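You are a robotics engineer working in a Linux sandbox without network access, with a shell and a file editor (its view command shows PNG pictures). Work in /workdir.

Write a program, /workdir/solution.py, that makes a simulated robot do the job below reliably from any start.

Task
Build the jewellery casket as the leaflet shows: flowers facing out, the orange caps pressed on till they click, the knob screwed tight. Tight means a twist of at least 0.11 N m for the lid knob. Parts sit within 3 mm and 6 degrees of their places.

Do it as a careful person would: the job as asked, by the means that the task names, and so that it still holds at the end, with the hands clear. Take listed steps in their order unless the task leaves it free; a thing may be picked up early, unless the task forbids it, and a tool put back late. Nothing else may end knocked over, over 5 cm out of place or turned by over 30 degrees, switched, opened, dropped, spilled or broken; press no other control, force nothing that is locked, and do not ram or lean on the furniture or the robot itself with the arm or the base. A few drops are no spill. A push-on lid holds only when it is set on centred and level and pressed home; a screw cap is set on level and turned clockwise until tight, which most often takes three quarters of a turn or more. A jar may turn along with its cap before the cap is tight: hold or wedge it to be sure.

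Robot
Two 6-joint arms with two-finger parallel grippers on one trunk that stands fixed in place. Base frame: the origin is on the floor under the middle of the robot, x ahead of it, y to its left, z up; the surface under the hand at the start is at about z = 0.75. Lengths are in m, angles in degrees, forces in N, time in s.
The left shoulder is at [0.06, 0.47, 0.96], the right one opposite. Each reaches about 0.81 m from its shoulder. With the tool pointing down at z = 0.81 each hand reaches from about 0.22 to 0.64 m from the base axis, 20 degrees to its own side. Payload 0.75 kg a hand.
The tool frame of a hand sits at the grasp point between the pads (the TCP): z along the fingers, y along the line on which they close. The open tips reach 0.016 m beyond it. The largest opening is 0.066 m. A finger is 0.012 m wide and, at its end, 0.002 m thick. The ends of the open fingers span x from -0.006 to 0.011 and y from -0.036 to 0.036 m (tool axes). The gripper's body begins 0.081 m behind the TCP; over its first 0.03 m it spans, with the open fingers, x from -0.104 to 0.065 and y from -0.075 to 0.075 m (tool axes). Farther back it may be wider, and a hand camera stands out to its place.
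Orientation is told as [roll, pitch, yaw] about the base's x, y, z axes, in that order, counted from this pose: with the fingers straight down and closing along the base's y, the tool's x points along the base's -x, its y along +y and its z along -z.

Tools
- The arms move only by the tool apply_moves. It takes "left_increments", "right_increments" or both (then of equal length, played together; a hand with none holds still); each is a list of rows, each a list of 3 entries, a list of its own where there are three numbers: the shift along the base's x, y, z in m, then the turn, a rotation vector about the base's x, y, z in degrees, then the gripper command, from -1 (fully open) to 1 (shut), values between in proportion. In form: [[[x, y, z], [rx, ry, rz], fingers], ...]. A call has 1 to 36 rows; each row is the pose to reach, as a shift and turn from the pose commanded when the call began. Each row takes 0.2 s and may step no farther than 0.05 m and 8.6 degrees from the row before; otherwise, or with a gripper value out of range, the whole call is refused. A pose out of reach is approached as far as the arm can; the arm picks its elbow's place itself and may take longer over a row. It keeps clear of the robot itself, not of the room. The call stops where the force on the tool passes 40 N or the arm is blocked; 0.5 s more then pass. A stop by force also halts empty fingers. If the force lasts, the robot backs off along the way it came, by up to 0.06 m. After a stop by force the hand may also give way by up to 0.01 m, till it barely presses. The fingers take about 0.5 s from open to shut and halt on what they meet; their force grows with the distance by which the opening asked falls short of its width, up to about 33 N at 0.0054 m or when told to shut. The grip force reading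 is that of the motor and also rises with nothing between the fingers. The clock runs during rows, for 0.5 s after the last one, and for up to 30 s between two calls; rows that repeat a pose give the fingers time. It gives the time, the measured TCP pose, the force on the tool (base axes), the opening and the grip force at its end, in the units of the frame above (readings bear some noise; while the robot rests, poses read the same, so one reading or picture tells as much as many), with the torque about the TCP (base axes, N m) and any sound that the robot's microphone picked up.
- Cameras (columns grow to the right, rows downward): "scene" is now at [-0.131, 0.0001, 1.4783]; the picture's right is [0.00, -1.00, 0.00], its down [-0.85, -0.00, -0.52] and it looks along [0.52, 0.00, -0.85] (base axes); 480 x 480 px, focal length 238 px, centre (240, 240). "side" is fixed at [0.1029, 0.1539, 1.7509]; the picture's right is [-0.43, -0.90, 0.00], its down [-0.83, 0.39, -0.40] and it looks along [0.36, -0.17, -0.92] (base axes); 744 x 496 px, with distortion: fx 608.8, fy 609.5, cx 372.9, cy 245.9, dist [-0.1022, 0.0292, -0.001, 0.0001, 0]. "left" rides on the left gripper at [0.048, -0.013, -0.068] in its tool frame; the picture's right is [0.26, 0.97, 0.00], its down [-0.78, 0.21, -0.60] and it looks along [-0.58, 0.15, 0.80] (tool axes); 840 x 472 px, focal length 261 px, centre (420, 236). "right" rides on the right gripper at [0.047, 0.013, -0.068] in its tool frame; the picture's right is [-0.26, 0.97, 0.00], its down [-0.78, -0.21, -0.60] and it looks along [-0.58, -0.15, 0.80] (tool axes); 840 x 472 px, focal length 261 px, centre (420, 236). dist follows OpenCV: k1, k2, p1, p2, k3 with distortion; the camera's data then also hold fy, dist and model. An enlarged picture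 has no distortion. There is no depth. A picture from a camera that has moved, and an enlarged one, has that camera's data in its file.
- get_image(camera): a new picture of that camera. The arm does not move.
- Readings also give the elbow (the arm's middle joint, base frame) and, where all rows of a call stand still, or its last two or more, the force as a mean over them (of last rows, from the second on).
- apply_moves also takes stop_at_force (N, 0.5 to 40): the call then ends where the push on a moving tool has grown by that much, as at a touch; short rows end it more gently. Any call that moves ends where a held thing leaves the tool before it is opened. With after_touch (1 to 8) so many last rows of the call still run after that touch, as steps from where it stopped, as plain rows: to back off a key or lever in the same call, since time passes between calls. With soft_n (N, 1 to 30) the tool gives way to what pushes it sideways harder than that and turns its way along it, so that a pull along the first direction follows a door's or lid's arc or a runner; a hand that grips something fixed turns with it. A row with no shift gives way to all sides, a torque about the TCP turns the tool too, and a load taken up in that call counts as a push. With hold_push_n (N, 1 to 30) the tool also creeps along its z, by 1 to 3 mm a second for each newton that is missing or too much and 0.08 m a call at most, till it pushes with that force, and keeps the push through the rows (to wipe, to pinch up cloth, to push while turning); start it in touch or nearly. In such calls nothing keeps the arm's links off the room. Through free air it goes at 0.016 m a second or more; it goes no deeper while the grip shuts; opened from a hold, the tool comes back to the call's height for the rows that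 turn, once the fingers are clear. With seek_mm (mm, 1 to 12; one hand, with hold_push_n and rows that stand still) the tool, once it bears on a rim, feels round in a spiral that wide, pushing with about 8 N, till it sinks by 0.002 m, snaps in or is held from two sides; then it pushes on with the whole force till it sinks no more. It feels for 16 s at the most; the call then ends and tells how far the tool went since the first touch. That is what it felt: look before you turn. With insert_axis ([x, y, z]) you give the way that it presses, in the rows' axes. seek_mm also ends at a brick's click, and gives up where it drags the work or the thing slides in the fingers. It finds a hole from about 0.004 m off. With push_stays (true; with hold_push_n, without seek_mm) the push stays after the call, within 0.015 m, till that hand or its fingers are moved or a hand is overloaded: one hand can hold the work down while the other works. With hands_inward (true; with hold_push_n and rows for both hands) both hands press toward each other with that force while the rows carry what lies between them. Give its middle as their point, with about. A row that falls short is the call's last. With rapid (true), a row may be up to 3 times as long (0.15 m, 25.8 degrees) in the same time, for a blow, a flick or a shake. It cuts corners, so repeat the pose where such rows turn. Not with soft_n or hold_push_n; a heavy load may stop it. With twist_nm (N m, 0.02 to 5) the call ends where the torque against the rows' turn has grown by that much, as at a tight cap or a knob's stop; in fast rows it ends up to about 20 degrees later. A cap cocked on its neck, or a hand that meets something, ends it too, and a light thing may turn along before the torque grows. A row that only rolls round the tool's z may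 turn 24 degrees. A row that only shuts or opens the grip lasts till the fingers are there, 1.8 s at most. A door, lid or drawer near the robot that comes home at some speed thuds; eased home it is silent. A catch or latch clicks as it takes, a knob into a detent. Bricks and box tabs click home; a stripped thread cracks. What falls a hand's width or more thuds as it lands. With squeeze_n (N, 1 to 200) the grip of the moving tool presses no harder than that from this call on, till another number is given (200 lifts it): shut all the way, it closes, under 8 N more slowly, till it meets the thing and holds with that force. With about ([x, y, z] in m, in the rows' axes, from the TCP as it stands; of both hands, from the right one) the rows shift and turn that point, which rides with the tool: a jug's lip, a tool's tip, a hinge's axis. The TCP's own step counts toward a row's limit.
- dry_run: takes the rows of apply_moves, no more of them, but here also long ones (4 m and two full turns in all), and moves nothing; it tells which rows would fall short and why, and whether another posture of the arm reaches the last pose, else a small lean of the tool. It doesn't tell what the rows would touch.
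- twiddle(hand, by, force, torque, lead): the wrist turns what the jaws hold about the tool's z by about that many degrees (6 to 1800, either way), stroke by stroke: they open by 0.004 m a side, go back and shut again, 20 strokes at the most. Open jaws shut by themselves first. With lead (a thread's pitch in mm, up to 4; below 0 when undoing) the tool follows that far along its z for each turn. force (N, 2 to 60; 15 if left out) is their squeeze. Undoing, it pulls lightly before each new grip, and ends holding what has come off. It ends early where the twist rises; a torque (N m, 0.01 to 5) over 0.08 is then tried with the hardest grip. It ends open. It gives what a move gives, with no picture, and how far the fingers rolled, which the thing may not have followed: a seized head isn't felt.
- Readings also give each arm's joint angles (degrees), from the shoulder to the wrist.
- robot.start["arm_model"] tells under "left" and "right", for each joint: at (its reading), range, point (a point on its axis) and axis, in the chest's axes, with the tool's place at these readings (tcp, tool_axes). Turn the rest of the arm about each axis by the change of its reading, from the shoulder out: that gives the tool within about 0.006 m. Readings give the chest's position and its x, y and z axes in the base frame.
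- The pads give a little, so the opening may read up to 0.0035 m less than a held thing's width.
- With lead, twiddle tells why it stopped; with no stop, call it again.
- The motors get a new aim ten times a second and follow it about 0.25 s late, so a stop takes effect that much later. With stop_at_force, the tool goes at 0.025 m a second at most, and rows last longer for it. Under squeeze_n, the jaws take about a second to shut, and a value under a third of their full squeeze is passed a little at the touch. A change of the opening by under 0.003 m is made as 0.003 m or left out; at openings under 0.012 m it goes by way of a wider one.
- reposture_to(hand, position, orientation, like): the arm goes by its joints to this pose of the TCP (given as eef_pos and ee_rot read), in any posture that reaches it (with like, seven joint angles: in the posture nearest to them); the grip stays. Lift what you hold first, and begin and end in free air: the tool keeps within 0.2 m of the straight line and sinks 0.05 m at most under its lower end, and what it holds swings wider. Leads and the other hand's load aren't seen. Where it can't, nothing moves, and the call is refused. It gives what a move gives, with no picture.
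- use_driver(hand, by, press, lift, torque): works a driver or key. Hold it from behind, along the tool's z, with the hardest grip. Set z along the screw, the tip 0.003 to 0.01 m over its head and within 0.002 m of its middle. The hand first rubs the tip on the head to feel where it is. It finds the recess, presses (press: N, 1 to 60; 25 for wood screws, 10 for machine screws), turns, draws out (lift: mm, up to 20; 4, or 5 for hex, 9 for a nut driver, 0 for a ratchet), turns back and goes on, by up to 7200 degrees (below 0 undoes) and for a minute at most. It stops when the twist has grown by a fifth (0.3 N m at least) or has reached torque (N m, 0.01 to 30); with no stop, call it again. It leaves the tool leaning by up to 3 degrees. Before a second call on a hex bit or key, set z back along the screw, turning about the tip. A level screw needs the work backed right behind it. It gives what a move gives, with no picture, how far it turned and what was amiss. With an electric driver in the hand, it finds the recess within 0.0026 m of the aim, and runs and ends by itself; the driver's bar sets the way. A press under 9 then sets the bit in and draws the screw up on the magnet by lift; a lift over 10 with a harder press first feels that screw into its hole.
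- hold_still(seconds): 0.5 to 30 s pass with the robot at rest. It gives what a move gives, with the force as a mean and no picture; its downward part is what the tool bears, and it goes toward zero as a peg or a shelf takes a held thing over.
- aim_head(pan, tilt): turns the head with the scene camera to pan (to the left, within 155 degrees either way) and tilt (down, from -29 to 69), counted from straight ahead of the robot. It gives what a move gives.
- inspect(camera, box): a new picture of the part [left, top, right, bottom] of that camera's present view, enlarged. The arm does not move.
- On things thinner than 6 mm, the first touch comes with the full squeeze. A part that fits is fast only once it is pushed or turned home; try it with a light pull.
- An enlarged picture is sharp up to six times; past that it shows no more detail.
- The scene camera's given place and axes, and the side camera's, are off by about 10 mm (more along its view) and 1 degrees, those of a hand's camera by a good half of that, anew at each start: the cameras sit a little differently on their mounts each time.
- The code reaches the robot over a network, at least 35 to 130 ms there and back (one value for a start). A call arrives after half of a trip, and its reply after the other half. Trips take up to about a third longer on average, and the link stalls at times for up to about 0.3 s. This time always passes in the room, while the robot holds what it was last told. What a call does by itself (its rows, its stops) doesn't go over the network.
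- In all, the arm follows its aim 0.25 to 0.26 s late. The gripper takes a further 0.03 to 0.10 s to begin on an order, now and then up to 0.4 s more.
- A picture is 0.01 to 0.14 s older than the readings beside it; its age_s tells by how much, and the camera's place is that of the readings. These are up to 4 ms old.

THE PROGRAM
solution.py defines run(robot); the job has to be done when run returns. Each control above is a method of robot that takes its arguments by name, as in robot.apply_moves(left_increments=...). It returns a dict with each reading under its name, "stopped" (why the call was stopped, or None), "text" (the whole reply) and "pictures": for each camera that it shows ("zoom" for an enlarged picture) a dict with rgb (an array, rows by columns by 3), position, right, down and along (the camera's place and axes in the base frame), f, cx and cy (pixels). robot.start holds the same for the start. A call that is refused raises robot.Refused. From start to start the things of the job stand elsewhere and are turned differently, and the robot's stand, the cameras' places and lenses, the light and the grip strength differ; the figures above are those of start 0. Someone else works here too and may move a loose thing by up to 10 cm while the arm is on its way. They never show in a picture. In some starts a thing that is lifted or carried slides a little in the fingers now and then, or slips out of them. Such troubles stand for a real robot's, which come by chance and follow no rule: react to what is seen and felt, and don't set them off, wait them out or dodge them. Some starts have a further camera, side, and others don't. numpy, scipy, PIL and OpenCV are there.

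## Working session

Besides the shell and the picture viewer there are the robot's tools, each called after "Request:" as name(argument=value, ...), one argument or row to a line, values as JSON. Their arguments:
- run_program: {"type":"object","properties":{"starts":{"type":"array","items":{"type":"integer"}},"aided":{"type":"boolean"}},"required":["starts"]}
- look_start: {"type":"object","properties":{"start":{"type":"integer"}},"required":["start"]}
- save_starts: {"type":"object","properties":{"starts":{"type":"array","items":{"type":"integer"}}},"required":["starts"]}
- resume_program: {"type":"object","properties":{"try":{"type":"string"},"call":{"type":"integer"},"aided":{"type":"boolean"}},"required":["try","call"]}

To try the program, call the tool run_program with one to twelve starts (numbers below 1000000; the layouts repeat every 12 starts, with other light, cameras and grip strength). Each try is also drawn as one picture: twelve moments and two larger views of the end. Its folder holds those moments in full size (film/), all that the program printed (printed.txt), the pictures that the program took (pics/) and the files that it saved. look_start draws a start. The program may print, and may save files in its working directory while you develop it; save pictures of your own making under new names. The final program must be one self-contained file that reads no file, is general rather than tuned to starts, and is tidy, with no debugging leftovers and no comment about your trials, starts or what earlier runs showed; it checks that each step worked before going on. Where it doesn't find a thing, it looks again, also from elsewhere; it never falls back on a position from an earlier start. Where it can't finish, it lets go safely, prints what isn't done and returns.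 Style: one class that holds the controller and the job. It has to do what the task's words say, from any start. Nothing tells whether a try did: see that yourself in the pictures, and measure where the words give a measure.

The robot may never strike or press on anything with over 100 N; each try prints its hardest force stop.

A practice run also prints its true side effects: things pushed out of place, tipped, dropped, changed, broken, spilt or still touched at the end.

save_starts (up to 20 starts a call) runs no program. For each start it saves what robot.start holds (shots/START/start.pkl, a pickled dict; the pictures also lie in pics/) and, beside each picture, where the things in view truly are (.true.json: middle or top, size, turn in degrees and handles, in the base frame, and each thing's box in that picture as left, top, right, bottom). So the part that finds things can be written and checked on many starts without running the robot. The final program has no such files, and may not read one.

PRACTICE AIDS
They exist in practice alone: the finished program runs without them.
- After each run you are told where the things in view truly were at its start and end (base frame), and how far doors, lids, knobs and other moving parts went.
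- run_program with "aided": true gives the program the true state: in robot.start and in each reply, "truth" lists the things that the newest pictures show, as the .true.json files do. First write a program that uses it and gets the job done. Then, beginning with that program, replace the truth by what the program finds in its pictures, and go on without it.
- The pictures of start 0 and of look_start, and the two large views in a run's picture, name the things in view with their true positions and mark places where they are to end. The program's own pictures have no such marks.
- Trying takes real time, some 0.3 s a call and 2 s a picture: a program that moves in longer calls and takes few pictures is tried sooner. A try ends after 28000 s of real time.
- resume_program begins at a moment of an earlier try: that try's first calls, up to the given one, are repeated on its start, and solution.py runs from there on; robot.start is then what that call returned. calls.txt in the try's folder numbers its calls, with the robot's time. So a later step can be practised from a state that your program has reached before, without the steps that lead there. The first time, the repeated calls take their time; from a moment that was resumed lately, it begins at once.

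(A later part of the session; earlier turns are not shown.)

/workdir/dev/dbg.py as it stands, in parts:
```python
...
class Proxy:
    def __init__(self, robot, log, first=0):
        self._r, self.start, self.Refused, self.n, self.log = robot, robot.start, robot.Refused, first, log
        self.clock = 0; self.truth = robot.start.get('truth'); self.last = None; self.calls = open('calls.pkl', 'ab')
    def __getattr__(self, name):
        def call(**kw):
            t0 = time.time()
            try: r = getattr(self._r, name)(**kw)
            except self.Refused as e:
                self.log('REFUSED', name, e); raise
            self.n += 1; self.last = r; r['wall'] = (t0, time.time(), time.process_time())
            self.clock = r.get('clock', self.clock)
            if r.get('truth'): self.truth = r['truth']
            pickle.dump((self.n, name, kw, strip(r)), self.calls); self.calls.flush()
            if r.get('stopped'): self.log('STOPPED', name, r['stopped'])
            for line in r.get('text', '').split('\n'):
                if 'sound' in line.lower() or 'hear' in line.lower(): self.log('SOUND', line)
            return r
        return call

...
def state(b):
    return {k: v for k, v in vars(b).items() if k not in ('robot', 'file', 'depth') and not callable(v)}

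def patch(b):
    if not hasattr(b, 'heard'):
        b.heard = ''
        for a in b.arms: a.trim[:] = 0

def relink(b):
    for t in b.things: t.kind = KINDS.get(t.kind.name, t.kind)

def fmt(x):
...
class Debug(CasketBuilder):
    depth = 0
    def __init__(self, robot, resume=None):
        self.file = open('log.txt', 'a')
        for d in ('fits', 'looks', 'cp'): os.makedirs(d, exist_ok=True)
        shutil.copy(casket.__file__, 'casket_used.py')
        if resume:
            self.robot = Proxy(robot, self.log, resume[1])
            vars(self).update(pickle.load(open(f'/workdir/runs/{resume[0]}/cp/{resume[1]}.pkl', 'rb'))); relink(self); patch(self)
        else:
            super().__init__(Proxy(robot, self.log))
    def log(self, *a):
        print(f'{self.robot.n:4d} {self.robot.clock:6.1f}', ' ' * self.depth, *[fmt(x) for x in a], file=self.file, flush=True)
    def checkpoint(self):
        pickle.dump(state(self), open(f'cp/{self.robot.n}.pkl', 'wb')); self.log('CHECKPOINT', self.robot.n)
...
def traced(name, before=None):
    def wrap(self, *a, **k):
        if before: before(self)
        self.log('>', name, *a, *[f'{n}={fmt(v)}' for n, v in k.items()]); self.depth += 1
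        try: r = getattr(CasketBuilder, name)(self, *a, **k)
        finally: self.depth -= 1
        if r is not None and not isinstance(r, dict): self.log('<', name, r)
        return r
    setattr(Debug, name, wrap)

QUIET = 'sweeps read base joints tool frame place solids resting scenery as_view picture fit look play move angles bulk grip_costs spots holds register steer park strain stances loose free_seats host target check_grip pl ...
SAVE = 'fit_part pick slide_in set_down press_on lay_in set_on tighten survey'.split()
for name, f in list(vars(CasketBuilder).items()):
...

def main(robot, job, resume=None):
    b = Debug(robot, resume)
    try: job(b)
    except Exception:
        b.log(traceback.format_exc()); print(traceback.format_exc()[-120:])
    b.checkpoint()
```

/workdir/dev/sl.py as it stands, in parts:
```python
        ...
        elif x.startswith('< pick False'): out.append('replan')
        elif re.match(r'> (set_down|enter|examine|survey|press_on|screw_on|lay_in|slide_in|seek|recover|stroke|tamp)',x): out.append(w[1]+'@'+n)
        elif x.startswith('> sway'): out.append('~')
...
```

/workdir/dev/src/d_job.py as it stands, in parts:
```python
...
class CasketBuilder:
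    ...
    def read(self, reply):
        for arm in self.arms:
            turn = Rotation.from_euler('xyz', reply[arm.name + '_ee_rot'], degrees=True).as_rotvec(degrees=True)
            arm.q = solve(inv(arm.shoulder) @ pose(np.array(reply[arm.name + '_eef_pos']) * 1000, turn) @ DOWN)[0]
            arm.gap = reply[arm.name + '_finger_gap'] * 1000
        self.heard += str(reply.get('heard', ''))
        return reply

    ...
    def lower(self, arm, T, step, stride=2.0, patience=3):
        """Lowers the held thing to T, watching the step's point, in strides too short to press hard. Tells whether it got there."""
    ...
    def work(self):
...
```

```bash
cd /workdir/dev; sed -n 761,1001p src/d_job.py
```

```text
        self.check_grip(arm)
        if arm.load is None:
            if arm.aim is not None and self.tool(arm)[2, 3] < 130:
                self.move(arm, lifted(self.tool(arm), 45))
            return
        self.raise_load(arm)
        spots, arm.leg.seat = np.array(self.spots(arm.load)), None
        k = self.easiest(arm, spots @ inv(arm.load.T), 5.0 * (spots[:, 2, 2] < 0.999), hand_balls(arm.leg.girth + 14, arm.mount[:3, 3]), -2)
        if k is None:
            raise Unfinished(f'there is no place to put the {arm.load.kind.name} down')
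        self.set_down(arm, spots[k])

    # Fitting

    def slide_in(self, arm, seat):
        """Slides the held plate into its seat, one lower corner ahead of the other."""
        kind, drop = arm.load.kind, arm.leg.drop
        end = np.sign(inv(arm.load.T)[1, 0])
        first, second = Y * end * kind.half, -Y * end * kind.half

        def at(height, slant=0, inward=0):
            return pose((0, -end * inward, height - FLOOR)) @ about(first, -X * end * np.degrees(slant / kind.half / 2))

        def sink(height, stride):
            if not self.lower(arm, self.target(kind, seat) @ at(height), stage(np.eye(4), ways=(X, Y)), stride):
                raise Setback(f'the {kind.name} is stuck')

        self.visit(arm, self.target(kind, seat) @ at(RIM + 22, 5, 1.2) @ inv(arm.load.T))
        self.check_load(arm)
        if kind.painted:
            self.enter(arm, seat, at(RIM, 5, 1.2), (0.3, 0.6), stage(at(RIM - 3, 5, 1.2), first), stage(at(RIM - 8, 5, -0.8), second, pivot=first))
        else:
            self.enter(arm, seat, at(RIM, 3, 1.5), (0.8, 0.8), stage(at(RIM - 2, 3, 1.5), first, (Y,)), stage(at(RIM - 6, 3, -0.5), second, (Y,)))
        if kind.name == 'long divider':
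            sink(RAIL + 12, 7)
            first, second = first * 0.87, second * 0.87
            self.enter(arm, seat, at(RAIL, 2.5), (0.3, 1), stage(at(RAIL - 2.5, 2.5), first), stage(at(FLOOR + 1), second, pivot=first))
        elif kind.name == 'short divider':
            self.line_up(arm, self.target(kind, seat) @ at(SHELF), [np.zeros(3)], 2, 0.4)
            sink(SHELF - 4, 2)
            sink(CROSS + 10, 5)
            self.enter(arm, seat, at(CROSS), (0.35, 0.35), stage(at(CROSS - 5), ways=(X, Y)))
        sink(FLOOR + drop + 7, 6)
        self.lower(arm, self.target(kind, seat) @ at(FLOOR + drop), stage(np.eye(4)), 3, 1)

    def press(self, arm, point, forces):
        """Presses the point of the tool straight down with one force after the other until a snap is heard, and eases off."""
        start, last = self.tool(arm), 0
        for force in (*forces, -4):
            if force > 0 and 'snap' in self.heard:
                continue
            q = self.angles(arm, lifted(start, min(carry(self.tool(arm), point)[2] - carry(start, point)[2], 0)))
            give = levers(chain(q), carry(chain(q)[6], point)) @ -Z / STIFFNESS
            stopped = self.play(arm, [q] * 4, push=np.outer(np.interp(range(4), (-1, 2), (last, force)), give), free=False)['stopped']
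            last = force
            if stopped:
                break

    def tamp(self, arm, thing):
        """Presses on the middle of a thing's top with the tips of the shut fingers."""
        kind, top = thing.kind, carry(self.place(thing), Z * thing.kind.height)
        ways = list(product(range(0, 360, 15), range(-45, 46, 5)))
        tips = np.array([(3.2 - 4.9 * np.sign(lean), 0, 16.5) for _, lean in ways])
        tools = np.array([pinch(top, 0, *way) @ pose((3.2, 0, 16.5) - tip) for way, tip in zip(ways, tips)])
        k = self.easiest(arm, tools, np.array([(lean / 30) ** 2 for _, lean in ways]), hand_balls(SHUT, arm.mount[:3, 3]), 1.5, thing)
        if k is not None:
            self.visit(arm, lifted(tools[k], 25), SHUT)
            self.look(arm, thing, close=True)
            self.settle(arm, lifted(tools[k], 3), speed=6)
            self.move(arm, lifted(tools[k], -1), speed=2, free=False)
            self.press(arm, tips[k], range(8, 35, 4) if kind.name == 'cap' else (3, 6))
            self.move(arm, lifted(tools[k], 45), speed=8, opening=OPEN / 2)

    def set_on(self, arm, seat):
        """Sets the held cap or knob on its pin."""
        thing, kind = arm.load, arm.load.kind
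        self.visit(arm, lifted(self.target(kind, seat), kind.pin + 18) @ inv(thing.T))
        self.check_load(arm)
        for attempt in range(7):
            self.steer(arm, lifted(self.target(kind, seat), kind.pin + 6), speed=5)
            self.check_load(arm)
            T = self.target(kind, seat) @ pose(turn=Z * 135 * attempt) @ pose(X * 0.9 * (attempt > 1)) @ pose(turn=-Z * 135 * attempt)
            self.line_up(arm, lifted(T, kind.pin), [np.zeros(3)], 1.5, 0.7)
            for height in (kind.pin - 0.5, kind.pin - 2.5, 3):
                self.steer(arm, lifted(T, height), speed=2.5, free=False)
            for force in (0.4, 0.7, 0):
                self.check_grip(arm)
                miss = self.place(thing)[:3, 3] - T[:3, 3]
                if np.hypot(*miss[:2]) < 3 and miss[2] < 5.8:
                    return
                if force:
                    self.sway(arm, lifted(T, 3.5), stage(T, ways=(X, Y)), force)
        raise Setback(f'the {kind.name} does not go on')

    def press_on(self, arm, seat):
        """Sets the held cap on its peg and presses until it clicks."""
        self.set_on(arm, seat)
        self.press(arm, arm.load.T[:3, 3], range(8, 35, 4))

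    def lay_in(self, arm, seat):
        """Lays the held lid between the panels."""
        kind = arm.load.kind
        self.visit(arm, lifted(self.target(kind, seat), 45) @ inv(arm.load.T))
        self.check_load(arm)
        corners = [(x, y, 0) for x in (-40, 40) for y in (-65, 65)]
        self.enter(arm, seat, pose(Z * (RIM - SHELF)), 0.6, *[stage(pose(Z * 2), point, (X, Y)) for point in [np.zeros(3)] + corners])
        self.lower(arm, self.target(kind, seat), stage(np.eye(4)), patience=0)

    def sweeps(self, arm, knob, grip):
        """How far the arm can turn the knob clockwise, for each start round its axis from the grip on."""
        tools = self.place(knob) @ np.array([pose(turn=-Z * angle) @ grip for angle in range(0, 360, 15)])
        balls, solids = hand_balls(knob.kind.width + 22, arm.mount[:3, 3]), self.scenery(knob) + SURROUNDINGS
        able = [cost < 7 and clearance(carry_balls(T, balls), solids) > 2 for T, cost in zip(tools, self.strain(arm, tools))]
        return [15 * max(np.argmin([*np.roll(able, -k)[:17], False]) - 1, 0) for k in range(len(tools))]

    def turn(self, arm, T, grip, start, end, **options):
        """Turns the hand clockwise about the z of T from one angle to another. Gives the angle reached and the twist against it."""
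        tools = np.array([T @ pose(turn=-Z * angle) @ grip for angle in np.linspace(start, end, int(abs(end - start) / 8.01) + 2)])
        reply = self.play(arm, self.angles(arm, tools[[*range(1, len(tools)), -1]]), free=False, **options)
        tool = self.tool(arm)
        if reply['stopped']:
            return end - twist(tool @ inv(tools[-1]))[5], 0.11
        return end, reply[arm.name + '_moment'] @ tool[:3, 2] / tool[2, 2]

    def tighten(self, knob):
        """Turns the knob stroke by stroke, in small steps once it resists, until it bears a twist well over that asked for.

        Should the fingers slip short of that twist, a lower one that lasts will do.
        """
        kind, wide, twists = knob.kind, knob.kind.width + 22, [0] * 6
        ways = [(sweep - 1.25 * abs(lean), arm, pinch(Z * kind.height / 2, 3, -15 * k, lean), sweep) for arm in self.arms
                for lean in range(-40, 41, 5) for k, sweep in enumerate(self.sweeps(arm, knob, pinch(Z * kind.height / 2, 3, 0, lean)))]
        _, arm, grip, sweep = max(ways, key=lambda way: way[0])
        self.visit(arm, lifted(self.place(knob) @ grip, 30), wide)
        for _ in range(2200 // max(sweep, 45)):
            view = self.look(arm, knob, close=True)
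            if not any(self.measure(view, knob, spread(shift, 0.3)) for shift in (1, 4)):
                self.lose(knob)
            knob.T = pose(knob.T[:3, 3] - knob.seat[:3, 3]) @ knob.seat
            T, angle, tight = self.place(knob), 0, False
            self.settle(arm, T @ grip, 1.6, speed=6)
            self.grip(arm, SHUT)
            while angle < sweep and not tight and self.holds(arm, kind.width):
                step, options = (2.5, {}) if max(twists[-4:]) > 0.1 else (48, {'twist_nm': 0.1})
                angle, felt = self.turn(arm, lifted(T, -2.5), grip, angle, min(angle + step, sweep), **options)
                twists.append(felt)
                tight = felt > TIGHT or min(twists[-6:]) > 0.16
            self.grip(arm, wide)
            if tight:
                self.move(arm, lifted(self.tool(arm), 45), speed=10)
                return arm
            self.turn(arm, T, grip, angle, 0)
        raise Unfinished('the knob does not get tight')

    def misfit(self, view, thing):
        """How far a thing is seen to be from its seat, as a twist, or None if it is not seen there."""
        thing.T = thing.seat.copy()
        if not any(self.measure(view, thing, spread(*size)) for size in (((0.7, 1, 2), (1, 1.5, 0.4)), ((2, 2, 8), (4, 4, 2)))):
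            return None
        miss = twist(inv(thing.seat) @ thing.T)
        thing.T = lifted(thing.T, max(-miss[2], 0))
        return np.abs(twist(inv(thing.seat) @ thing.T))

    def secure(self, thing):
        """Sees that a thing that was let go in its seat is home, and turns or presses it home where that is needed."""
        kind = thing.kind
        arm = self.tighten(thing) if kind.name == 'knob' else thing.arm
        for attempt in range(4):
            miss = self.misfit(self.look(arm, thing, close=True), thing)
            centred = miss is not None and miss[:2].max() < 2.5
            thing.sure = centred and miss[2] < 3 and miss[3:].max() < 4.5 and (kind.name != 'cap' or 'snap' in self.heard)
            if thing.sure or attempt == 3:
                break
            if attempt and centred and kind.name not in ('lid', 'knob'):
                self.tamp(arm, thing)
            else:
                self.watch(arm, carry(self.place(thing), Z * kind.height), 80 + 25 * attempt)
        if thing.sure:
            return
        if kind.name == 'knob':
            raise Unfinished('the knob is tight, but it or the lid is not seen to be in its place')
        if miss is None:
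            self.lose(thing)
        thing.T, thing.seat = self.place(thing), None
        raise Setback(f'the {kind.name} is not home')

    # The job

    def fit_part(self, kind):
        """Brings a part of a kind to that free seat which is hardest to get to."""
        if not self.loose(kind):
            self.search(kind)
        legs = [(self.best_leg(kind, seat), seat) for seat in self.free_seats(kind)]
        leg, seat = max(legs, key=lambda pair: pair[0].cost if pair[0] else -1)
        for _ in range(12):
            if leg is None:
                break
            if self.pick(leg):
                if leg.seat is None:
                    self.set_down(leg.arm, leg.to)
                else:
                    self.heard = ''
                    {'cap': self.press_on, 'lid': self.lay_in, 'knob': self.set_on}.get(kind.name, self.slide_in)(leg.arm, leg.seat)
                    return self.release(leg.arm, leg.seat)
            leg = self.best_leg(kind, seat)
        raise Setback(f'a {kind.name} cannot be taken to its seat')

    def open_steps(self):
        """The kinds of parts that are not yet all home, in the leaflet's order."""
        return [kind for kind in KINDS.values() if sum(t.kind is kind and t.seat is not None and t.sure for t in self.things) < len(kind.seats)]

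    def build(self):
        """Takes the leaflet's steps in their order; after a setback it clears the hands, looks round and goes on."""
        for _ in range(14):
            try:
                for arm in self.arms:
                    self.withdraw(arm)
                self.survey()
                while self.open_steps():
                    fresh = next((thing for thing in self.things if thing.seat is not None and not thing.sure), None)
                    if fresh:
                        self.secure(fresh)
                    else:
                        self.fit_part(self.open_steps()[0])
                return
            except (Setback, self.robot.Refused) as setback:
                trouble = str(setback)
        raise Unfinished(trouble)

    def work(self):
        try:
            self.build()
        except Unfinished as trouble:
            print(f'Stopped because {trouble}. Not done:', ', '.join(kind.name for kind in self.open_steps()))
        for step, arm in product((self.withdraw, self.park), self.arms):
            with suppress(Setback, Unfinished, self.robot.Refused):
                step(arm)


def run(robot):
    CasketBuilder(robot).work()
```

```bash
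cd /workdir/dev; python3 - <<'E'
s=open('dbg.py').read()
s=s.replace("""        for a in b.arms: a.trim[:] = 0
""","""        for a in b.arms: a.trim[:] = 0
    if not hasattr(b, 'astray'):
        b.astray, b.decoys = False, []
        for a in b.arms: a.leg = None
""")
s=s.replace("restart visit grip travel'.split()","restart visit grip travel easiest over open_steps middle ground holds enlarge sight gather face_lid face_panel best_leg steer'.split()")
s=s.replace("'fit_part pick slide_in set_down press_on lay_in set_on tighten survey'","'fit_part pick slide_in set_down press_on lay_in set_on tighten survey secure'")
s=s.replace("""        try: r = getattr(CasketBuilder, name)(self, *a, **k)
        finally: self.depth -= 1
""","""        try: r = getattr(CasketBuilder, name)(self, *a, **k)
        except (Setback, Unfinished) as e:
            if not hasattr(e, 'told'): e.told = True; self.log('SETBACK', type(e).__name__, str(e))
            raise
        finally: self.depth -= 1
""")
s=s.replace("""            for line in r.get('text', '').split('\\n'):
                if 'sound' in line.lower() or 'hear' in line.lower(): self.log('SOUND', line)
""","""            if r.get('heard'): self.log('SOUND', r['heard'])
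""")
open('dbg.py','w').write(s)
s=open('sl.py').read()
s=s.replace("(set_down|enter|examine|survey|press_on|screw_on|lay_in|slide_in|seek|recover|stroke|tamp)","(set_down|enter|watch|survey|press_on|set_on|lay_in|slide_in|search|secure|tighten|tamp)")
open('sl.py','w').write(s)
E
python3 build.py; cat t9.py; cat t15.py; cat ll.py; cat show.py
```

```text
import pickle,time,json,glob,sys
from casket import *
np.set_printoptions(precision=0,suppress=True,linewidth=200)
for n in map(int,sys.argv[1].split(',')):
    s=pickle.load(open(f'../shots/{n}/start.pkl','rb')); b=CasketBuilder(Bag(start=s))
    tr={}
    for f in glob.glob(f'../shots/{n}/pics/*.true.json'):
        for x in json.load(open(f))['things']: tr[(x['name'],tuple(x['centre']))]=x
    t=list(tr.values()); F=[np.array(x['centre']) for x in t if x['name']=='casket frame'][0]*1e3; F[2]=758
    b.belief[:2]=F[:2]
    for x in t:
        k={'painted lid':'lid','corner cap':'cap','lid knob':'knob'}.get(x['name'])
        if k:
            k=KINDS[k]; T=pose(np.array(x['centre'])*1e3-F,Z*(x['yaw']+90))@pose(turn=Y*x['tilt']*(k.name!='lid'))@pose(-Z*k.height/2)
            b.things.append(Bag(kind=k,T=T,seat=None,sure=True))
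    out=[]; t0=time.time()
    for kind in KINDS.values():
        while b.free_seats(kind):
            seat=max([(b.best_leg(kind,S),S) for S in b.free_seats(kind)],key=lambda p:p[0].cost if p[0] else 0)[1]
            for hop in range(5):
                leg=b.best_leg(kind,seat)
                if leg is None:
                    out.append(f'NONE-{kind.name}{seat[:2,3]}'); th=(b.loose(kind)+[Bag(kind=kind)])[0]; th.T=th.seat=seat
                    if not any(th is t for t in b.things): b.things.append(th)
                    break
                th=leg.thing; l=[np.degrees(np.arcsin((T@leg.grip)[2,0])) for T in (th.T,leg.to)]
                out.append(f"{kind.name.replace('long ','L').replace('short ','S')[:4]}:{leg.arm.name[0]}{l[0]:.0f}"+(f'/{l[1]:.0f}' if abs(l[0]-l[1])>1 else '')+(f'd{leg.drop}' if leg.drop else '')+(f'({leg.cost:.0f})' if leg.cost>3 else '')+('>' if leg.seat is None else ''))
                th.T=leg.to
                if leg.seat is not None: th.T=th.seat=leg.seat; break
                if kind.style=='barrel':
                    ax=th.T[:3,2]; th.T=grounded(kind,along(b.middle(th),Z if ax[2]>.9 else unit(ax*[1,1,0]))@pose(-Z*kind.height/2))
    print(n,F[:2],' '.join(out),f'{time.time()-t0:.0f}s',flush=True)
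from off import *
class B(CasketBuilder):
    def park(s,a): pass
    def overview(s):
        v=s.picture('scene',1); T=inv(v.T)@pose(s.belief[:3],s.belief[3]*Z); balance(v,moved(s.scenery(),T))
        v.T=inv(s.fit(v,s.scenery(),T,spread(12,1.5)+spread(5,.7,inv(T)),[],spacing=4).T); return v
for r in sys.argv[1].split(','):
    b,d=load(r,5,B); b.decoys=[]; b.survey(); F,tr=layout(int(r.split('start')[1]))
    for t in b.things[7:]:
        m=b.middle(t); x=min(tr,key=lambda x:np.linalg.norm(x[1]-m))
        print(r,t.kind.name,m.round(),x[0],(m-x[1]).round(1),*((twist(t.T)[3:].round(),x[2]) if t.kind.name=='lid' else ()))
import sys,glob,re
run=glob.glob(f'/workdir/runs/{sys.argv[1]}*')[0]; a,b=int(sys.argv[2]),int(sys.argv[3]); o=sys.argv[4] if len(sys.argv)>4 else ''
for l in open(run+'/log.txt'):
    m=re.match(r'\s*(\d+)\s+[\d.]+\s+(.*)',l)
    if not m or not a<=int(m.group(1))<=b: continue
    x=m.group(2)
    if re.match(r'> (sway|check_load|enlarge|best_leg)|< (enlarge|lower True|best_leg|pick True)|CHECK',x): continue
    if x.startswith('look') and 'l' not in o: continue
    if x.startswith('fit') and 'f' not in o: continue
    if x.startswith('play') and 'P' in o: continue
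    if 'q' not in o: x=re.sub(r'dq \[[^]]*\]','',x)
    if 's' not in o: x=re.sub(r' sd .*','',x)
    x=re.sub(r'\{T=.*','',x); x=re.sub(r'(\.\d)\d',r'\1',x) if not x.startswith('fit') else x; x=re.sub(r'\s+',' ',x).replace('[ ','[').replace(' ]',']').replace('. ',' ').replace('.]',']')
    print(m.group(1),x[:150])
import sys,glob,cv2,numpy as np
run=glob.glob('/workdir/runs/'+sys.argv[1]+'*')[0]
names=sys.argv[2].split(','); cols=int(sys.argv[3]) if len(sys.argv)>3 else 2; sc=float(sys.argv[4]) if len(sys.argv)>4 else 1
ims=[cv2.imread(f'{run}/fits/{n}.jpg') for n in names]
if len(sys.argv)>5:
    l,t,r,b=map(int,sys.argv[5].split(',')); ims=[i[t:b,l:r] for i in ims]
ims=[cv2.resize(i,None,fx=sc,fy=sc,interpolation=cv2.INTER_CUBIC if sc>1 else cv2.INTER_AREA) for i in ims]
h=max(i.shape[0] for i in ims);w=max(i.shape[1] for i in ims)
W=np.zeros((h*((len(ims)+cols-1)//cols),w*cols,3),np.uint8)
for k,i in enumerate(ims): W[k//cols*h:k//cols*h+i.shape[0],k%cols*w:k%cols*w+i.shape[1]]=i
cv2.imwrite('/tmp/s.png',W)
```

```bash
cd /workdir/dev; (/usr/bin/time -v python3 t9.py 0,1,2,3,4,5 2>&1 | egrep -v '^\s+(Command|System|Percent|Elapsed|Average|Major|Minor|Volun|Invol|Swaps|File|Socket|Signals|Page|Exit)' &  python3 t9.py 6,7,8,9,10,11; wait)
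```

```text
bash: line 148: /usr/bin/time: No such file or directory
6 [486. 100.] Lpan:l-15 Lpan:l0 Span:r-15(5)> Span:l-25 Span:r35(5)> Span:l-0 Ldiv:l15 Sdiv:r0(4)> Sdiv:l-10 Sdiv:r-10(4)> Sdiv:l-5 cap:l30 cap:l-30 cap:r0(3)> cap:l-10 cap:r20 lid:l15 knob:r40(3) 14s
7 [436. 150.] Lpan:l0 Lpan:l0 Span:l25 Span:l30(4) Ldiv:l15 Sdiv:r0(4)> Sdiv:l-5 Sdiv:r0(4)> Sdiv:l-5 cap:l-10 cap:l30 cap:l40(3) cap:r30 lid:l10 knob:l0 6s
8 [486.  50.] Lpan:l30 Lpan:l-5 Span:r-5(5)> Span:r30 Span:r-25(4)> Span:l-5 Ldiv:l25 Sdiv:r0(5)> Sdiv:l-15 Sdiv:r0(4)> Sdiv:l-10 cap:l30 cap:l40 cap:r30 cap:r20 lid:l25 knob:r40 12s
9 [536.   0.] Lpan:l0(12)> Lpan:l-50(8) Lpan:l-30 Span:r-10(5)> Span:r25 Span:r30(7)> Span:l-25 Ldiv:l35(5) Sdiv:r0(8)> Sdiv:l-25(4) Sdiv:r-25(5) cap:l40(4) cap:r40 cap:r20(16)> cap:r-50/40 cap:r42/-20(16)> cap:r-50/40 lid:l35 knob:r40 32s
10 [436. 150.] Lpan:l0 Lpan:l0 Span:l25 Span:l30(4) Ldiv:l15 Sdiv:r0(4)> Sdiv:l-5 Sdiv:r0(4)> Sdiv:l-5 cap:l-10 cap:l-10 cap:l-20 cap:l20 lid:l15 knob:r50(4) 6s
11 [486.   0.] Lpan:l30(7) Lpan:l-15 Span:r0(4)> Span:l-15 Span:r-5(5) Ldiv:l30 Sdiv:r0(5)> Sdiv:l-15 Sdiv:r-15 cap:l40 cap:r30 cap:r20 cap:r-10 lid:l25 knob:r30 10s
```

```bash
cd /workdir/dev; sed -i 's/b,d=load(r,5,B); b.decoys=\[\];/b,d=load(r,5,B); b.decoys=[]; b.astray=False;/' t15.py; (python3 t9.py 0,1,2,3,4,5 & python3 t15.py 011_start0,011_start1,011_start2,011_start9,012_start5,012_start7 ; wait); ls ../runs
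```

```text
0 [536.  50.] Lpan:l0(9)> Lpan:l40(6) Lpan:l-20 Span:r-20(7)> Span:r35 Span:r35(8)> Span:l-20 Ldiv:l30 Sdiv:r0(8)> Sdiv:l-25(4) Sdiv:r-20(6)> Sdiv:l-15 cap:l-30 cap:l40(4) cap:r40 cap:r-20 lid:l25 knob:l30 18s
1 [536. 100.] Lpan:l30(5) Lpan:l-10 Span:r30(8)> Span:l-30(3) Span:r-40(9)> Span:l-10 Ldiv:l25 Sdiv:r-5(5)> Sdiv:l-15 Sdiv:r-25(6)> Sdiv:l-10 cap:l-40(5) cap:r40(5) cap:r-10(4)> cap:l-20 cap:r30 lid:l20 knob:l30 16s
2 [486. 100.] Lpan:l-15 Lpan:l0 Span:r-15(5)> Span:l-25 Span:r-30(6)> Span:l-0 Ldiv:l15 Sdiv:r0(4)> Sdiv:l-10 Sdiv:r-10(4)> Sdiv:l-5 cap:l-30 cap:l30 cap:l30 cap:r20 lid:l15 knob:r-50/40(19)> knob:l-60/30 10s
3 [436. 200.] Lpan:l0 Lpan:l0 Span:l15 Span:l-25 Ldiv:l15 Sdiv:r0(4)> Sdiv:l-5 Sdiv:r-10(4)> Sdiv:l-5 cap:l-10 cap:l0 cap:l20 cap:r-10(3)> cap:l0 lid:l10 knob:l10 8s
4 [436.   0.] Lpan:l-25 Lpan:l-5 Span:r0(3)> Span:l-5 Span:r-5 Ldiv:l-10 Sdiv:r-15(3) Sdiv:r-15 cap:r-10 cap:l30 cap:r30 cap:r0 lid:l25 knob:r20 4s
5 [436. 100.] Lpan:l-5 Lpan:l0 Span:l30(5) Span:r-20(4)> Span:l-15 Ldiv:l15 Sdiv:r0(4)> Sdiv:l-5 Sdiv:r0(4)> Sdiv:l-5 cap:l-20 cap:l-10 cap:l40 cap:r40(5) lid:l5 knob:l-20 7s
002_start0
003_start5
004_start5
005_start5
005_start9
006_start5
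007_start5
007_start7
008_start5
008_start7
009_start5
009_start7
010_start5
010_start7
011_start2
011_start9
012_start5
012_start7
013_start5
014_start5
015_start5
016_start5
017_start5
018_start5
019_start5Traceback (most recent call last):
  File "/workdir/dev/t15.py", line 8, in <module>
    b,d=load(r,5,B); b.decoys=[]; b.astray=False; b.survey(); F,tr=layout(int(r.split('start')[1]))
        ~~~~^^^^^^^
  File "/workdir/dev/off.py", line 13, in load
    d=pickle.load(open(f'{rundir(r)}/looks/{n}.pkl','rb'))
                          ~~~~~~^^^
  File "/workdir/dev/off.py", line 10, in rundir
    def rundir(r): return glob.glob(f'/workdir/runs/{r}*')[0]
                          ~~~~~~~~~~~~~~~~~~~~~~~~~~~~~~~~^^^
IndexError: list index out of range
```

```bash
cd /workdir/dev; python3 t15.py 011_start2,011_start9,012_start5,012_start7; cat > ../solution.py <<'E'
import sys; sys.path.insert(0,'/workdir/dev')
from dbg import *
def run(robot): main(robot, lambda b: b.work())
E
python3 - <<'E'
import re,glob
import numpy as np
for r in ('012_start5','012_start7','013_start5','018_start5'):
    L=open(f'/workdir/runs/{r}/log.txt').read().split('\n')
    s=[(float(l.split()[4]),int(l.split()[6]),int(l.split()[0])) for l in L if ' fit1 ' in l]
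    s.sort(); print(r,len(s),s[:10])
E
```

```text
011_start2 lid [-130.  225.   23.] painted lid [-0.5 -0.1  0.8] [ 0. -2.  0.] 0.0
011_start2 cap [-130. -218.    9.] corner cap [-1.9  1.3  0. ]
011_start2 cap [-100. -154.    9.] corner cap [-1.1  0.8  0. ]
011_start2 cap [-133. -276.    9.] corner cap [-1.9  0.7  0. ]
011_start2 cap [ -65. -140.    9.] corner cap [-0.8  0.2  0. ]
011_start2 knob [ 153. -345.    3.] lid knob [-0.4  0.5  0. ]
011_start9 lid [-142.  300.   24.] painted lid [-4.3 -2.2  4.9] [ -4.  -4. -77.] -77.0
011_start9 cap [ -45. -345.    9.] corner cap [-1.4  0.3  0. ]
011_start9 cap [-188. -167.    9.] corner cap [-2.3 -0.   0. ]
011_start9 cap [-120. -402.    1.] corner cap [ 0.6 -0.4  0. ]
011_start9 cap [ 129. -251.    1.] corner cap [-0.1  0.5  1. ]
011_start9 knob [-179. -121.   11.] lid knob [-1.7  0.2  0. ]
012_start5 lid [-130.  204.   24.] painted lid [-1.9 -0.4  1.6] [  0.  -3. -15.] -15.0
012_start5 cap [-138. -323.    9.] corner cap [-2.7  0.8  0. ]
012_start5 cap [ -40. -225.    9.] corner cap [-2.1 -0.6  0. ]
012_start5 cap [ -81. -125.    9.] corner cap [-2.3 -0.2  0. ]
012_start5 cap [-103.  -87.    9.] corner cap [-1.2 -0.3  0. ]
012_start5 knob [ -90. -188.   11.] lid knob [-1.6  0.3  0. ]
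012_start7 lid [-148.  204.   24.] painted lid [-0.8  0.1  1.5] [ 0. -2. 34.] 34.0
012_start7 cap [ -21. -201.    9.] corner cap [1.4 1.5 0. ]
012_start7 cap [-114. -332.    9.] corner cap [-1.9  0.2  0. ]
012_start7 cap [ -43. -350.    9.] corner cap [-1.5 -0.2  0. ]
012_start7 cap [-112.  -90.    9.] corner cap [-1.8 -0.2  0. ]
012_start7 knob [-147. -129.   11.] lid knob [-0.4  0.   0. ]
012_start5 105 [(0.41, 111, 537), (0.45, 310, 604), (0.47, 188, 415), (0.53, 146, 541), (0.56, 153, 549), (0.57, 232, 324), (0.6, 275, 410), (0.61, 197, 167), (0.61, 247, 75), (0.64, 315, 283)]
012_start7 55 [(0.25, 68, 175), (0.36, 155, 168), (0.44, 256, 165), (0.51, 470, 162), (0.66, 388, 111), (0.69, 594, 5), (0.71, 204, 47), (0.71, 253, 234), (0.72, 335, 96), (0.73, 266, 291)]
013_start5 35 [(0.0, 0, 611), (0.0, 0, 616), (0.54, 133, 714), (0.56, 272, 625), (0.57, 269, 634), (0.58, 146, 710), (0.62, 129, 695), (0.64, 199, 582), (0.65, 200, 586), (0.69, 772, 691)]
018_start5 13 [(0.54, 223, 761), (0.55, 228, 773), (0.56, 235, 749), (0.57, 148, 710), (0.57, 148, 714), (0.58, 146, 725), (0.6, 250, 785), (0.61, 346, 804), (0.68, 360, 737), (0.74, 452, 724)]
```

```bash
cd /workdir/dev; python3 - <<'E'
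s=open('dbg.py').read()
s=s.replace("""            if not hasattr(e, 'told'): e.told = True; self.log('SETBACK', type(e).__name__, str(e))
            raise
""","""            if not hasattr(e, 'told'):
                e.told = True; self.log('SETBACK', type(e).__name__, str(e)); self.robot.setbacks += 1
                if self.robot.setbacks > self.patience: self.checkpoint(); raise RuntimeError('too many setbacks')
            raise
""")
s=s.replace("    depth = 0\n","    depth, patience = 0, 3\n")
s=s.replace("self.clock = 0; self.truth","self.setbacks = 0; self.clock = 0; self.truth")
s=s.replace("""def main(robot, job, resume=None):
    b = Debug(robot, resume)
""","""def main(robot, job, resume=None, patience=3):
    b = Debug(robot, resume); b.patience = patience
""")
s=s.replace("'robot', 'file', 'depth')","'robot', 'file', 'depth', 'patience')")
open('dbg.py','w').write(s)
E
python3 -c "import dbg"
```

```text
(no output)
```

Request:
run_program(
  starts=[12,21,14,13],
  aided=true,
)

```text
start 12: the program ran to its end; ended at 752 s after 479 calls; force stops 0; side effects: casket divider right is still touched; picture: runs/020_start12/film.png
truly, at the start (base frame, m): long painted panel middle [0.606, 0.275, 0.783], turned -90.0 degrees; long painted panel middle [0.551, 0.275, 0.783], turned -90.0 degrees; short painted panel middle [0.606, -0.125, 0.783], turned -90.0 degrees; short painted panel middle [0.546, -0.125, 0.783], turned -90.0 degrees; long divider middle [0.496, 0.275, 0.779], turned -90.0 degrees; short divider middle [0.606, -0.25, 0.779], turned -90.0 degrees; short divider middle [0.546, -0.25, 0.779], turned -90.0 degrees; painted lid middle [0.369, 0.277, 0.78], turned 99.0 degrees; corner cap middle [0.518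, -0.133, 0.767], turned 121.0 degrees; corner cap middle [0.354, -0.186, 0.767], turned -172.0 degrees; corner cap middle [0.384, -0.125, 0.767], turned 76.0 degrees; corner cap middle [0.574, -0.242, 0.767], turned 154.0 degrees; lid knob middle [0.345, 0.035, 0.769], turned -127.0 degrees; grey project board middle [0.491, 0.05, 0.759], turned -90.0 degrees; casket frame middle [0.536, 0.05, 0.792], turned -90.0 degrees; casket leaflet middle [0.74, 0.08, 0.874], turned -90.0 degrees
truly, at the end (base frame, m): long painted panel middle [0.486, 0.051, 0.793], turned -91.0 degrees; long painted panel middle [0.585, 0.05, 0.793], turned 89.0 degrees; short painted panel middle [0.537, 0.126, 0.793], turned 179.0 degrees; short painted panel middle [0.535, -0.025, 0.793], turned -1.0 degrees; long divider middle [0.535, 0.051, 0.789], turned -91.0 degrees; short divider middle [0.606, -0.25, 0.779], turned -90.0 degrees; short divider middle [0.536, 0.026, 0.866], turned -1.0 degrees; painted lid middle [0.369, 0.277, 0.78], turned 99.0 degrees; corner cap middle [0.518, -0.133, 0.767], turned 121.0 degrees; corner cap middle [0.354, -0.186, 0.767], turned -172.0 degrees; corner cap middle [0.384, -0.125, 0.767], turned 76.0 degrees; corner cap middle [0.574, -0.242, 0.767], turned 154.0 degrees; lid knob middle [0.345, 0.035, 0.769], turned -127.0 degrees; casket frame middle [0.536, 0.05, 0.792], turned -91.0 degrees; grey project board middle [0.491, 0.05, 0.759], turned -90.0 degrees; casket leaflet middle [0.74, 0.08, 0.874], turned -90.0 degrees
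                                                ^^^^^^^^^^^^^^^^^^^^^^^^^^^^^^^^^^^^^^^
RuntimeError: too many setbacks

start 21: the program ran to its end; ended at 401 s after 231 calls; force stops 0; side effects: casket wall front is still touched; casket frame is still touched; picture: runs/020_start21/film.png
truly, at the start (base frame, m): long painted panel middle [0.606, 0.225, 0.783], turned -90.0 degrees; long painted panel middle [0.551, 0.225, 0.783], turned -90.0 degrees; short painted panel middle [0.606, -0.175, 0.783], turned -90.0 degrees; short painted panel middle [0.546, -0.175, 0.783], turned -90.0 degrees; long divider middle [0.496, 0.225, 0.779], turned -90.0 degrees; short divider middle [0.606, -0.3, 0.779], turned -90.0 degrees; short divider middle [0.546, -0.3, 0.779], turned -90.0 degrees; painted lid middle [0.398, 0.302, 0.777], turned -167.0 degrees; corner cap middle [0.35, -0.167, 0.767], turned -118.0 degrees; corner cap middle [0.665, -0.251, 0.758], turned -80.0 degrees; corner cap middle [0.492, -0.345, 0.767], turned -94.0 degrees; corner cap middle [0.415, -0.402, 0.759], turned -93.0 degrees; lid knob middle [0.359, -0.121, 0.769], turned 90.0 degrees; grey project board middle [0.491, 0.0, 0.759], turned -90.0 degrees; casket frame middle [0.536, 0.0, 0.792], turned -90.0 degrees; casket leaflet middle [0.74, 0.03, 0.874], turned -90.0 degrees
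truly, at the end (base frame, m): long painted panel middle [0.59, 0.002, 0.808], turned 90.0 degrees; long painted panel middle [0.38, -0.002, 0.76], turned 121.0 degrees; short painted panel middle [0.61, -0.173, 0.783], turned -90.0 degrees; short painted panel middle [0.55, -0.173, 0.783], turned -90.0 degrees; long divider middle [0.499, 0.227, 0.779], turned -90.0 degrees; short divider middle [0.61, -0.298, 0.779], turned -90.0 degrees; short divider middle [0.55, -0.298, 0.779], turned -90.0 degrees; painted lid middle [0.4, 0.305, 0.777], turned -167.0 degrees; corner cap middle [0.353, -0.165, 0.767], turned -118.0 degrees; corner cap middle [0.665, -0.251, 0.758], turned -80.0 degrees; corner cap middle [0.495, -0.343, 0.767], turned -94.0 degrees; corner cap middle [0.415, -0.402, 0.759], turned -93.0 degrees; lid knob middle [0.362, -0.119, 0.769], turned 90.0 degrees; casket frame middle [0.54, 0.002, 0.792], turned -90.0 degrees; grey project board middle [0.494, 0.002, 0.759], turned -90.0 degrees; casket leaflet middle [0.741, 0.03, 0.874], turned -90.0 degrees
                                                ^^^^^^^^^^^^^^^^^^^^^^^^^^^^^^^^^^^^^^^
RuntimeError: too many setbacks

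start 14: the program ran to its end; ended at 1151 s after 736 calls; force stops 0; side effects: casket knob is still touched; picture: runs/020_start14/film.png
truly, at the start (base frame, m): long painted panel middle [0.556, 0.325, 0.783], turned -90.0 degrees; long painted panel middle [0.501, 0.325, 0.783], turned -90.0 degrees; short painted panel middle [0.556, -0.075, 0.783], turned -90.0 degrees; short painted panel middle [0.496, -0.075, 0.783], turned -90.0 degrees; long divider middle [0.446, 0.325, 0.779], turned -90.0 degrees; short divider middle [0.556, -0.2, 0.779], turned -90.0 degrees; short divider middle [0.496, -0.2, 0.779], turned -90.0 degrees; painted lid middle [0.356, 0.325, 0.78], turned -90.0 degrees; corner cap middle [0.387, -0.055, 0.767], turned -131.0 degrees; corner cap middle [0.358, -0.119, 0.767], turned -81.0 degrees; corner cap middle [0.422, -0.04, 0.767], turned -117.0 degrees; corner cap middle [0.355, -0.177, 0.767], turned 37.0 degrees; lid knob middle [0.639, -0.245, 0.761], turned -28.0 degrees; grey project board middle [0.441, 0.1, 0.759], turned -90.0 degrees; casket frame middle [0.486, 0.1, 0.792], turned -90.0 degrees; blue paint jar lid middle [0.675, -0.175, 0.785], turned -80.0 degrees
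truly, at the end (base frame, m): long painted panel middle [0.435, 0.1, 0.793], turned -91.0 degrees; long painted panel middle [0.536, 0.099, 0.793], turned 90.0 degrees; short painted panel middle [0.486, 0.175, 0.793], turned 180.0 degrees; short painted panel middle [0.485, 0.025, 0.793], turned 0.0 degrees; long divider middle [0.485, 0.101, 0.789], turned -91.0 degrees; short divider middle [0.485, 0.126, 0.789], turned -1.0 degrees; short divider middle [0.485, 0.075, 0.789], turned -1.0 degrees; painted lid middle [0.486, 0.1, 0.822], turned -91.0 degrees; corner cap middle [0.535, 0.024, 0.829], turned -153.0 degrees; corner cap middle [0.436, 0.175, 0.829], turned 69.0 degrees; corner cap middle [0.536, 0.174, 0.829], turned -88.0 degrees; corner cap middle [0.435, 0.025, 0.829], turned -143.0 degrees; lid knob middle [0.487, 0.103, 0.866], turned -103.0 degrees; casket frame middle [0.485, 0.099, 0.792], turned -90.0 degrees; grey project board middle [0.441, 0.1, 0.759], turned -90.0 degrees; casket leaflet middle [0.69, 0.13, 0.874], turned -90.0 degrees
truly, parts that move: banding wheel turns from 0 (shut) to 360 (open) degrees: -0 at the start, -0 to -0 on the way, -0 at the end
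                                                ^^^^^^^^^^^^^^^^^^^^^^^^^^^^^^^^^^^^^^^
RuntimeError: too many setbacks

start 13: the program ran to its end; ended at 659 s after 432 calls; force stops 0; side effects: none; picture: runs/020_start13/film.png
truly, at the start (base frame, m): long painted panel middle [0.606, 0.325, 0.783], turned -90.0 degrees; long painted panel middle [0.551, 0.325, 0.783], turned -90.0 degrees; short painted panel middle [0.606, -0.075, 0.783], turned -90.0 degrees; short painted panel middle [0.546, -0.075, 0.783], turned -90.0 degrees; long divider middle [0.496, 0.325, 0.779], turned -90.0 degrees; short divider middle [0.606, -0.2, 0.779], turned -90.0 degrees; short divider middle [0.546, -0.2, 0.779], turned -90.0 degrees; painted lid middle [0.386, 0.397, 0.778], turned -135.0 degrees; corner cap middle [0.504, -0.032, 0.767], turned 142.0 degrees; corner cap middle [0.571, -0.215, 0.767], turned -11.0 degrees; corner cap middle [0.516, -0.075, 0.767], turned -130.0 degrees; corner cap middle [0.388, -0.211, 0.767], turned 82.0 degrees; lid knob middle [0.454, -0.047, 0.769], turned 17.0 degrees; grey project board middle [0.491, 0.1, 0.759], turned -90.0 degrees; casket frame middle [0.536, 0.1, 0.792], turned -90.0 degrees; casket leaflet middle [0.74, 0.13, 0.874], turned -90.0 degrees
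truly, at the end (base frame, m): long painted panel middle [0.486, 0.099, 0.793], turned -89.0 degrees; long painted panel middle [0.587, 0.1, 0.793], turned 91.0 degrees; short painted panel middle [0.536, 0.175, 0.793], turned -179.0 degrees; short painted panel middle [0.537, 0.024, 0.793], turned 1.0 degrees; long divider middle [0.537, 0.098, 0.789], turned 91.0 degrees; short divider middle [0.606, -0.2, 0.779], turned -90.0 degrees; short divider middle [0.397, 0.126, 0.76], turned 52.0 degrees; painted lid middle [0.386, 0.397, 0.778], turned -136.0 degrees; corner cap middle [0.504, -0.032, 0.767], turned 142.0 degrees; corner cap middle [0.571, -0.215, 0.767], turned -11.0 degrees; corner cap middle [0.516, -0.075, 0.767], turned -130.0 degrees; corner cap middle [0.388, -0.211, 0.767], turned 82.0 degrees; lid knob middle [0.454, -0.047, 0.769], turned 17.0 degrees; grey project board middle [0.491, 0.1, 0.759], turned -90.0 degrees; casket frame middle [0.537, 0.099, 0.792], turned -89.0 degrees; casket leaflet middle [0.74, 0.13, 0.874], turned -90.0 degrees
                                                ^^^^^^^^^^^^^^^^^^^^^^^^^^^^^^^^^^^^^^^
RuntimeError: too many setbacks
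```

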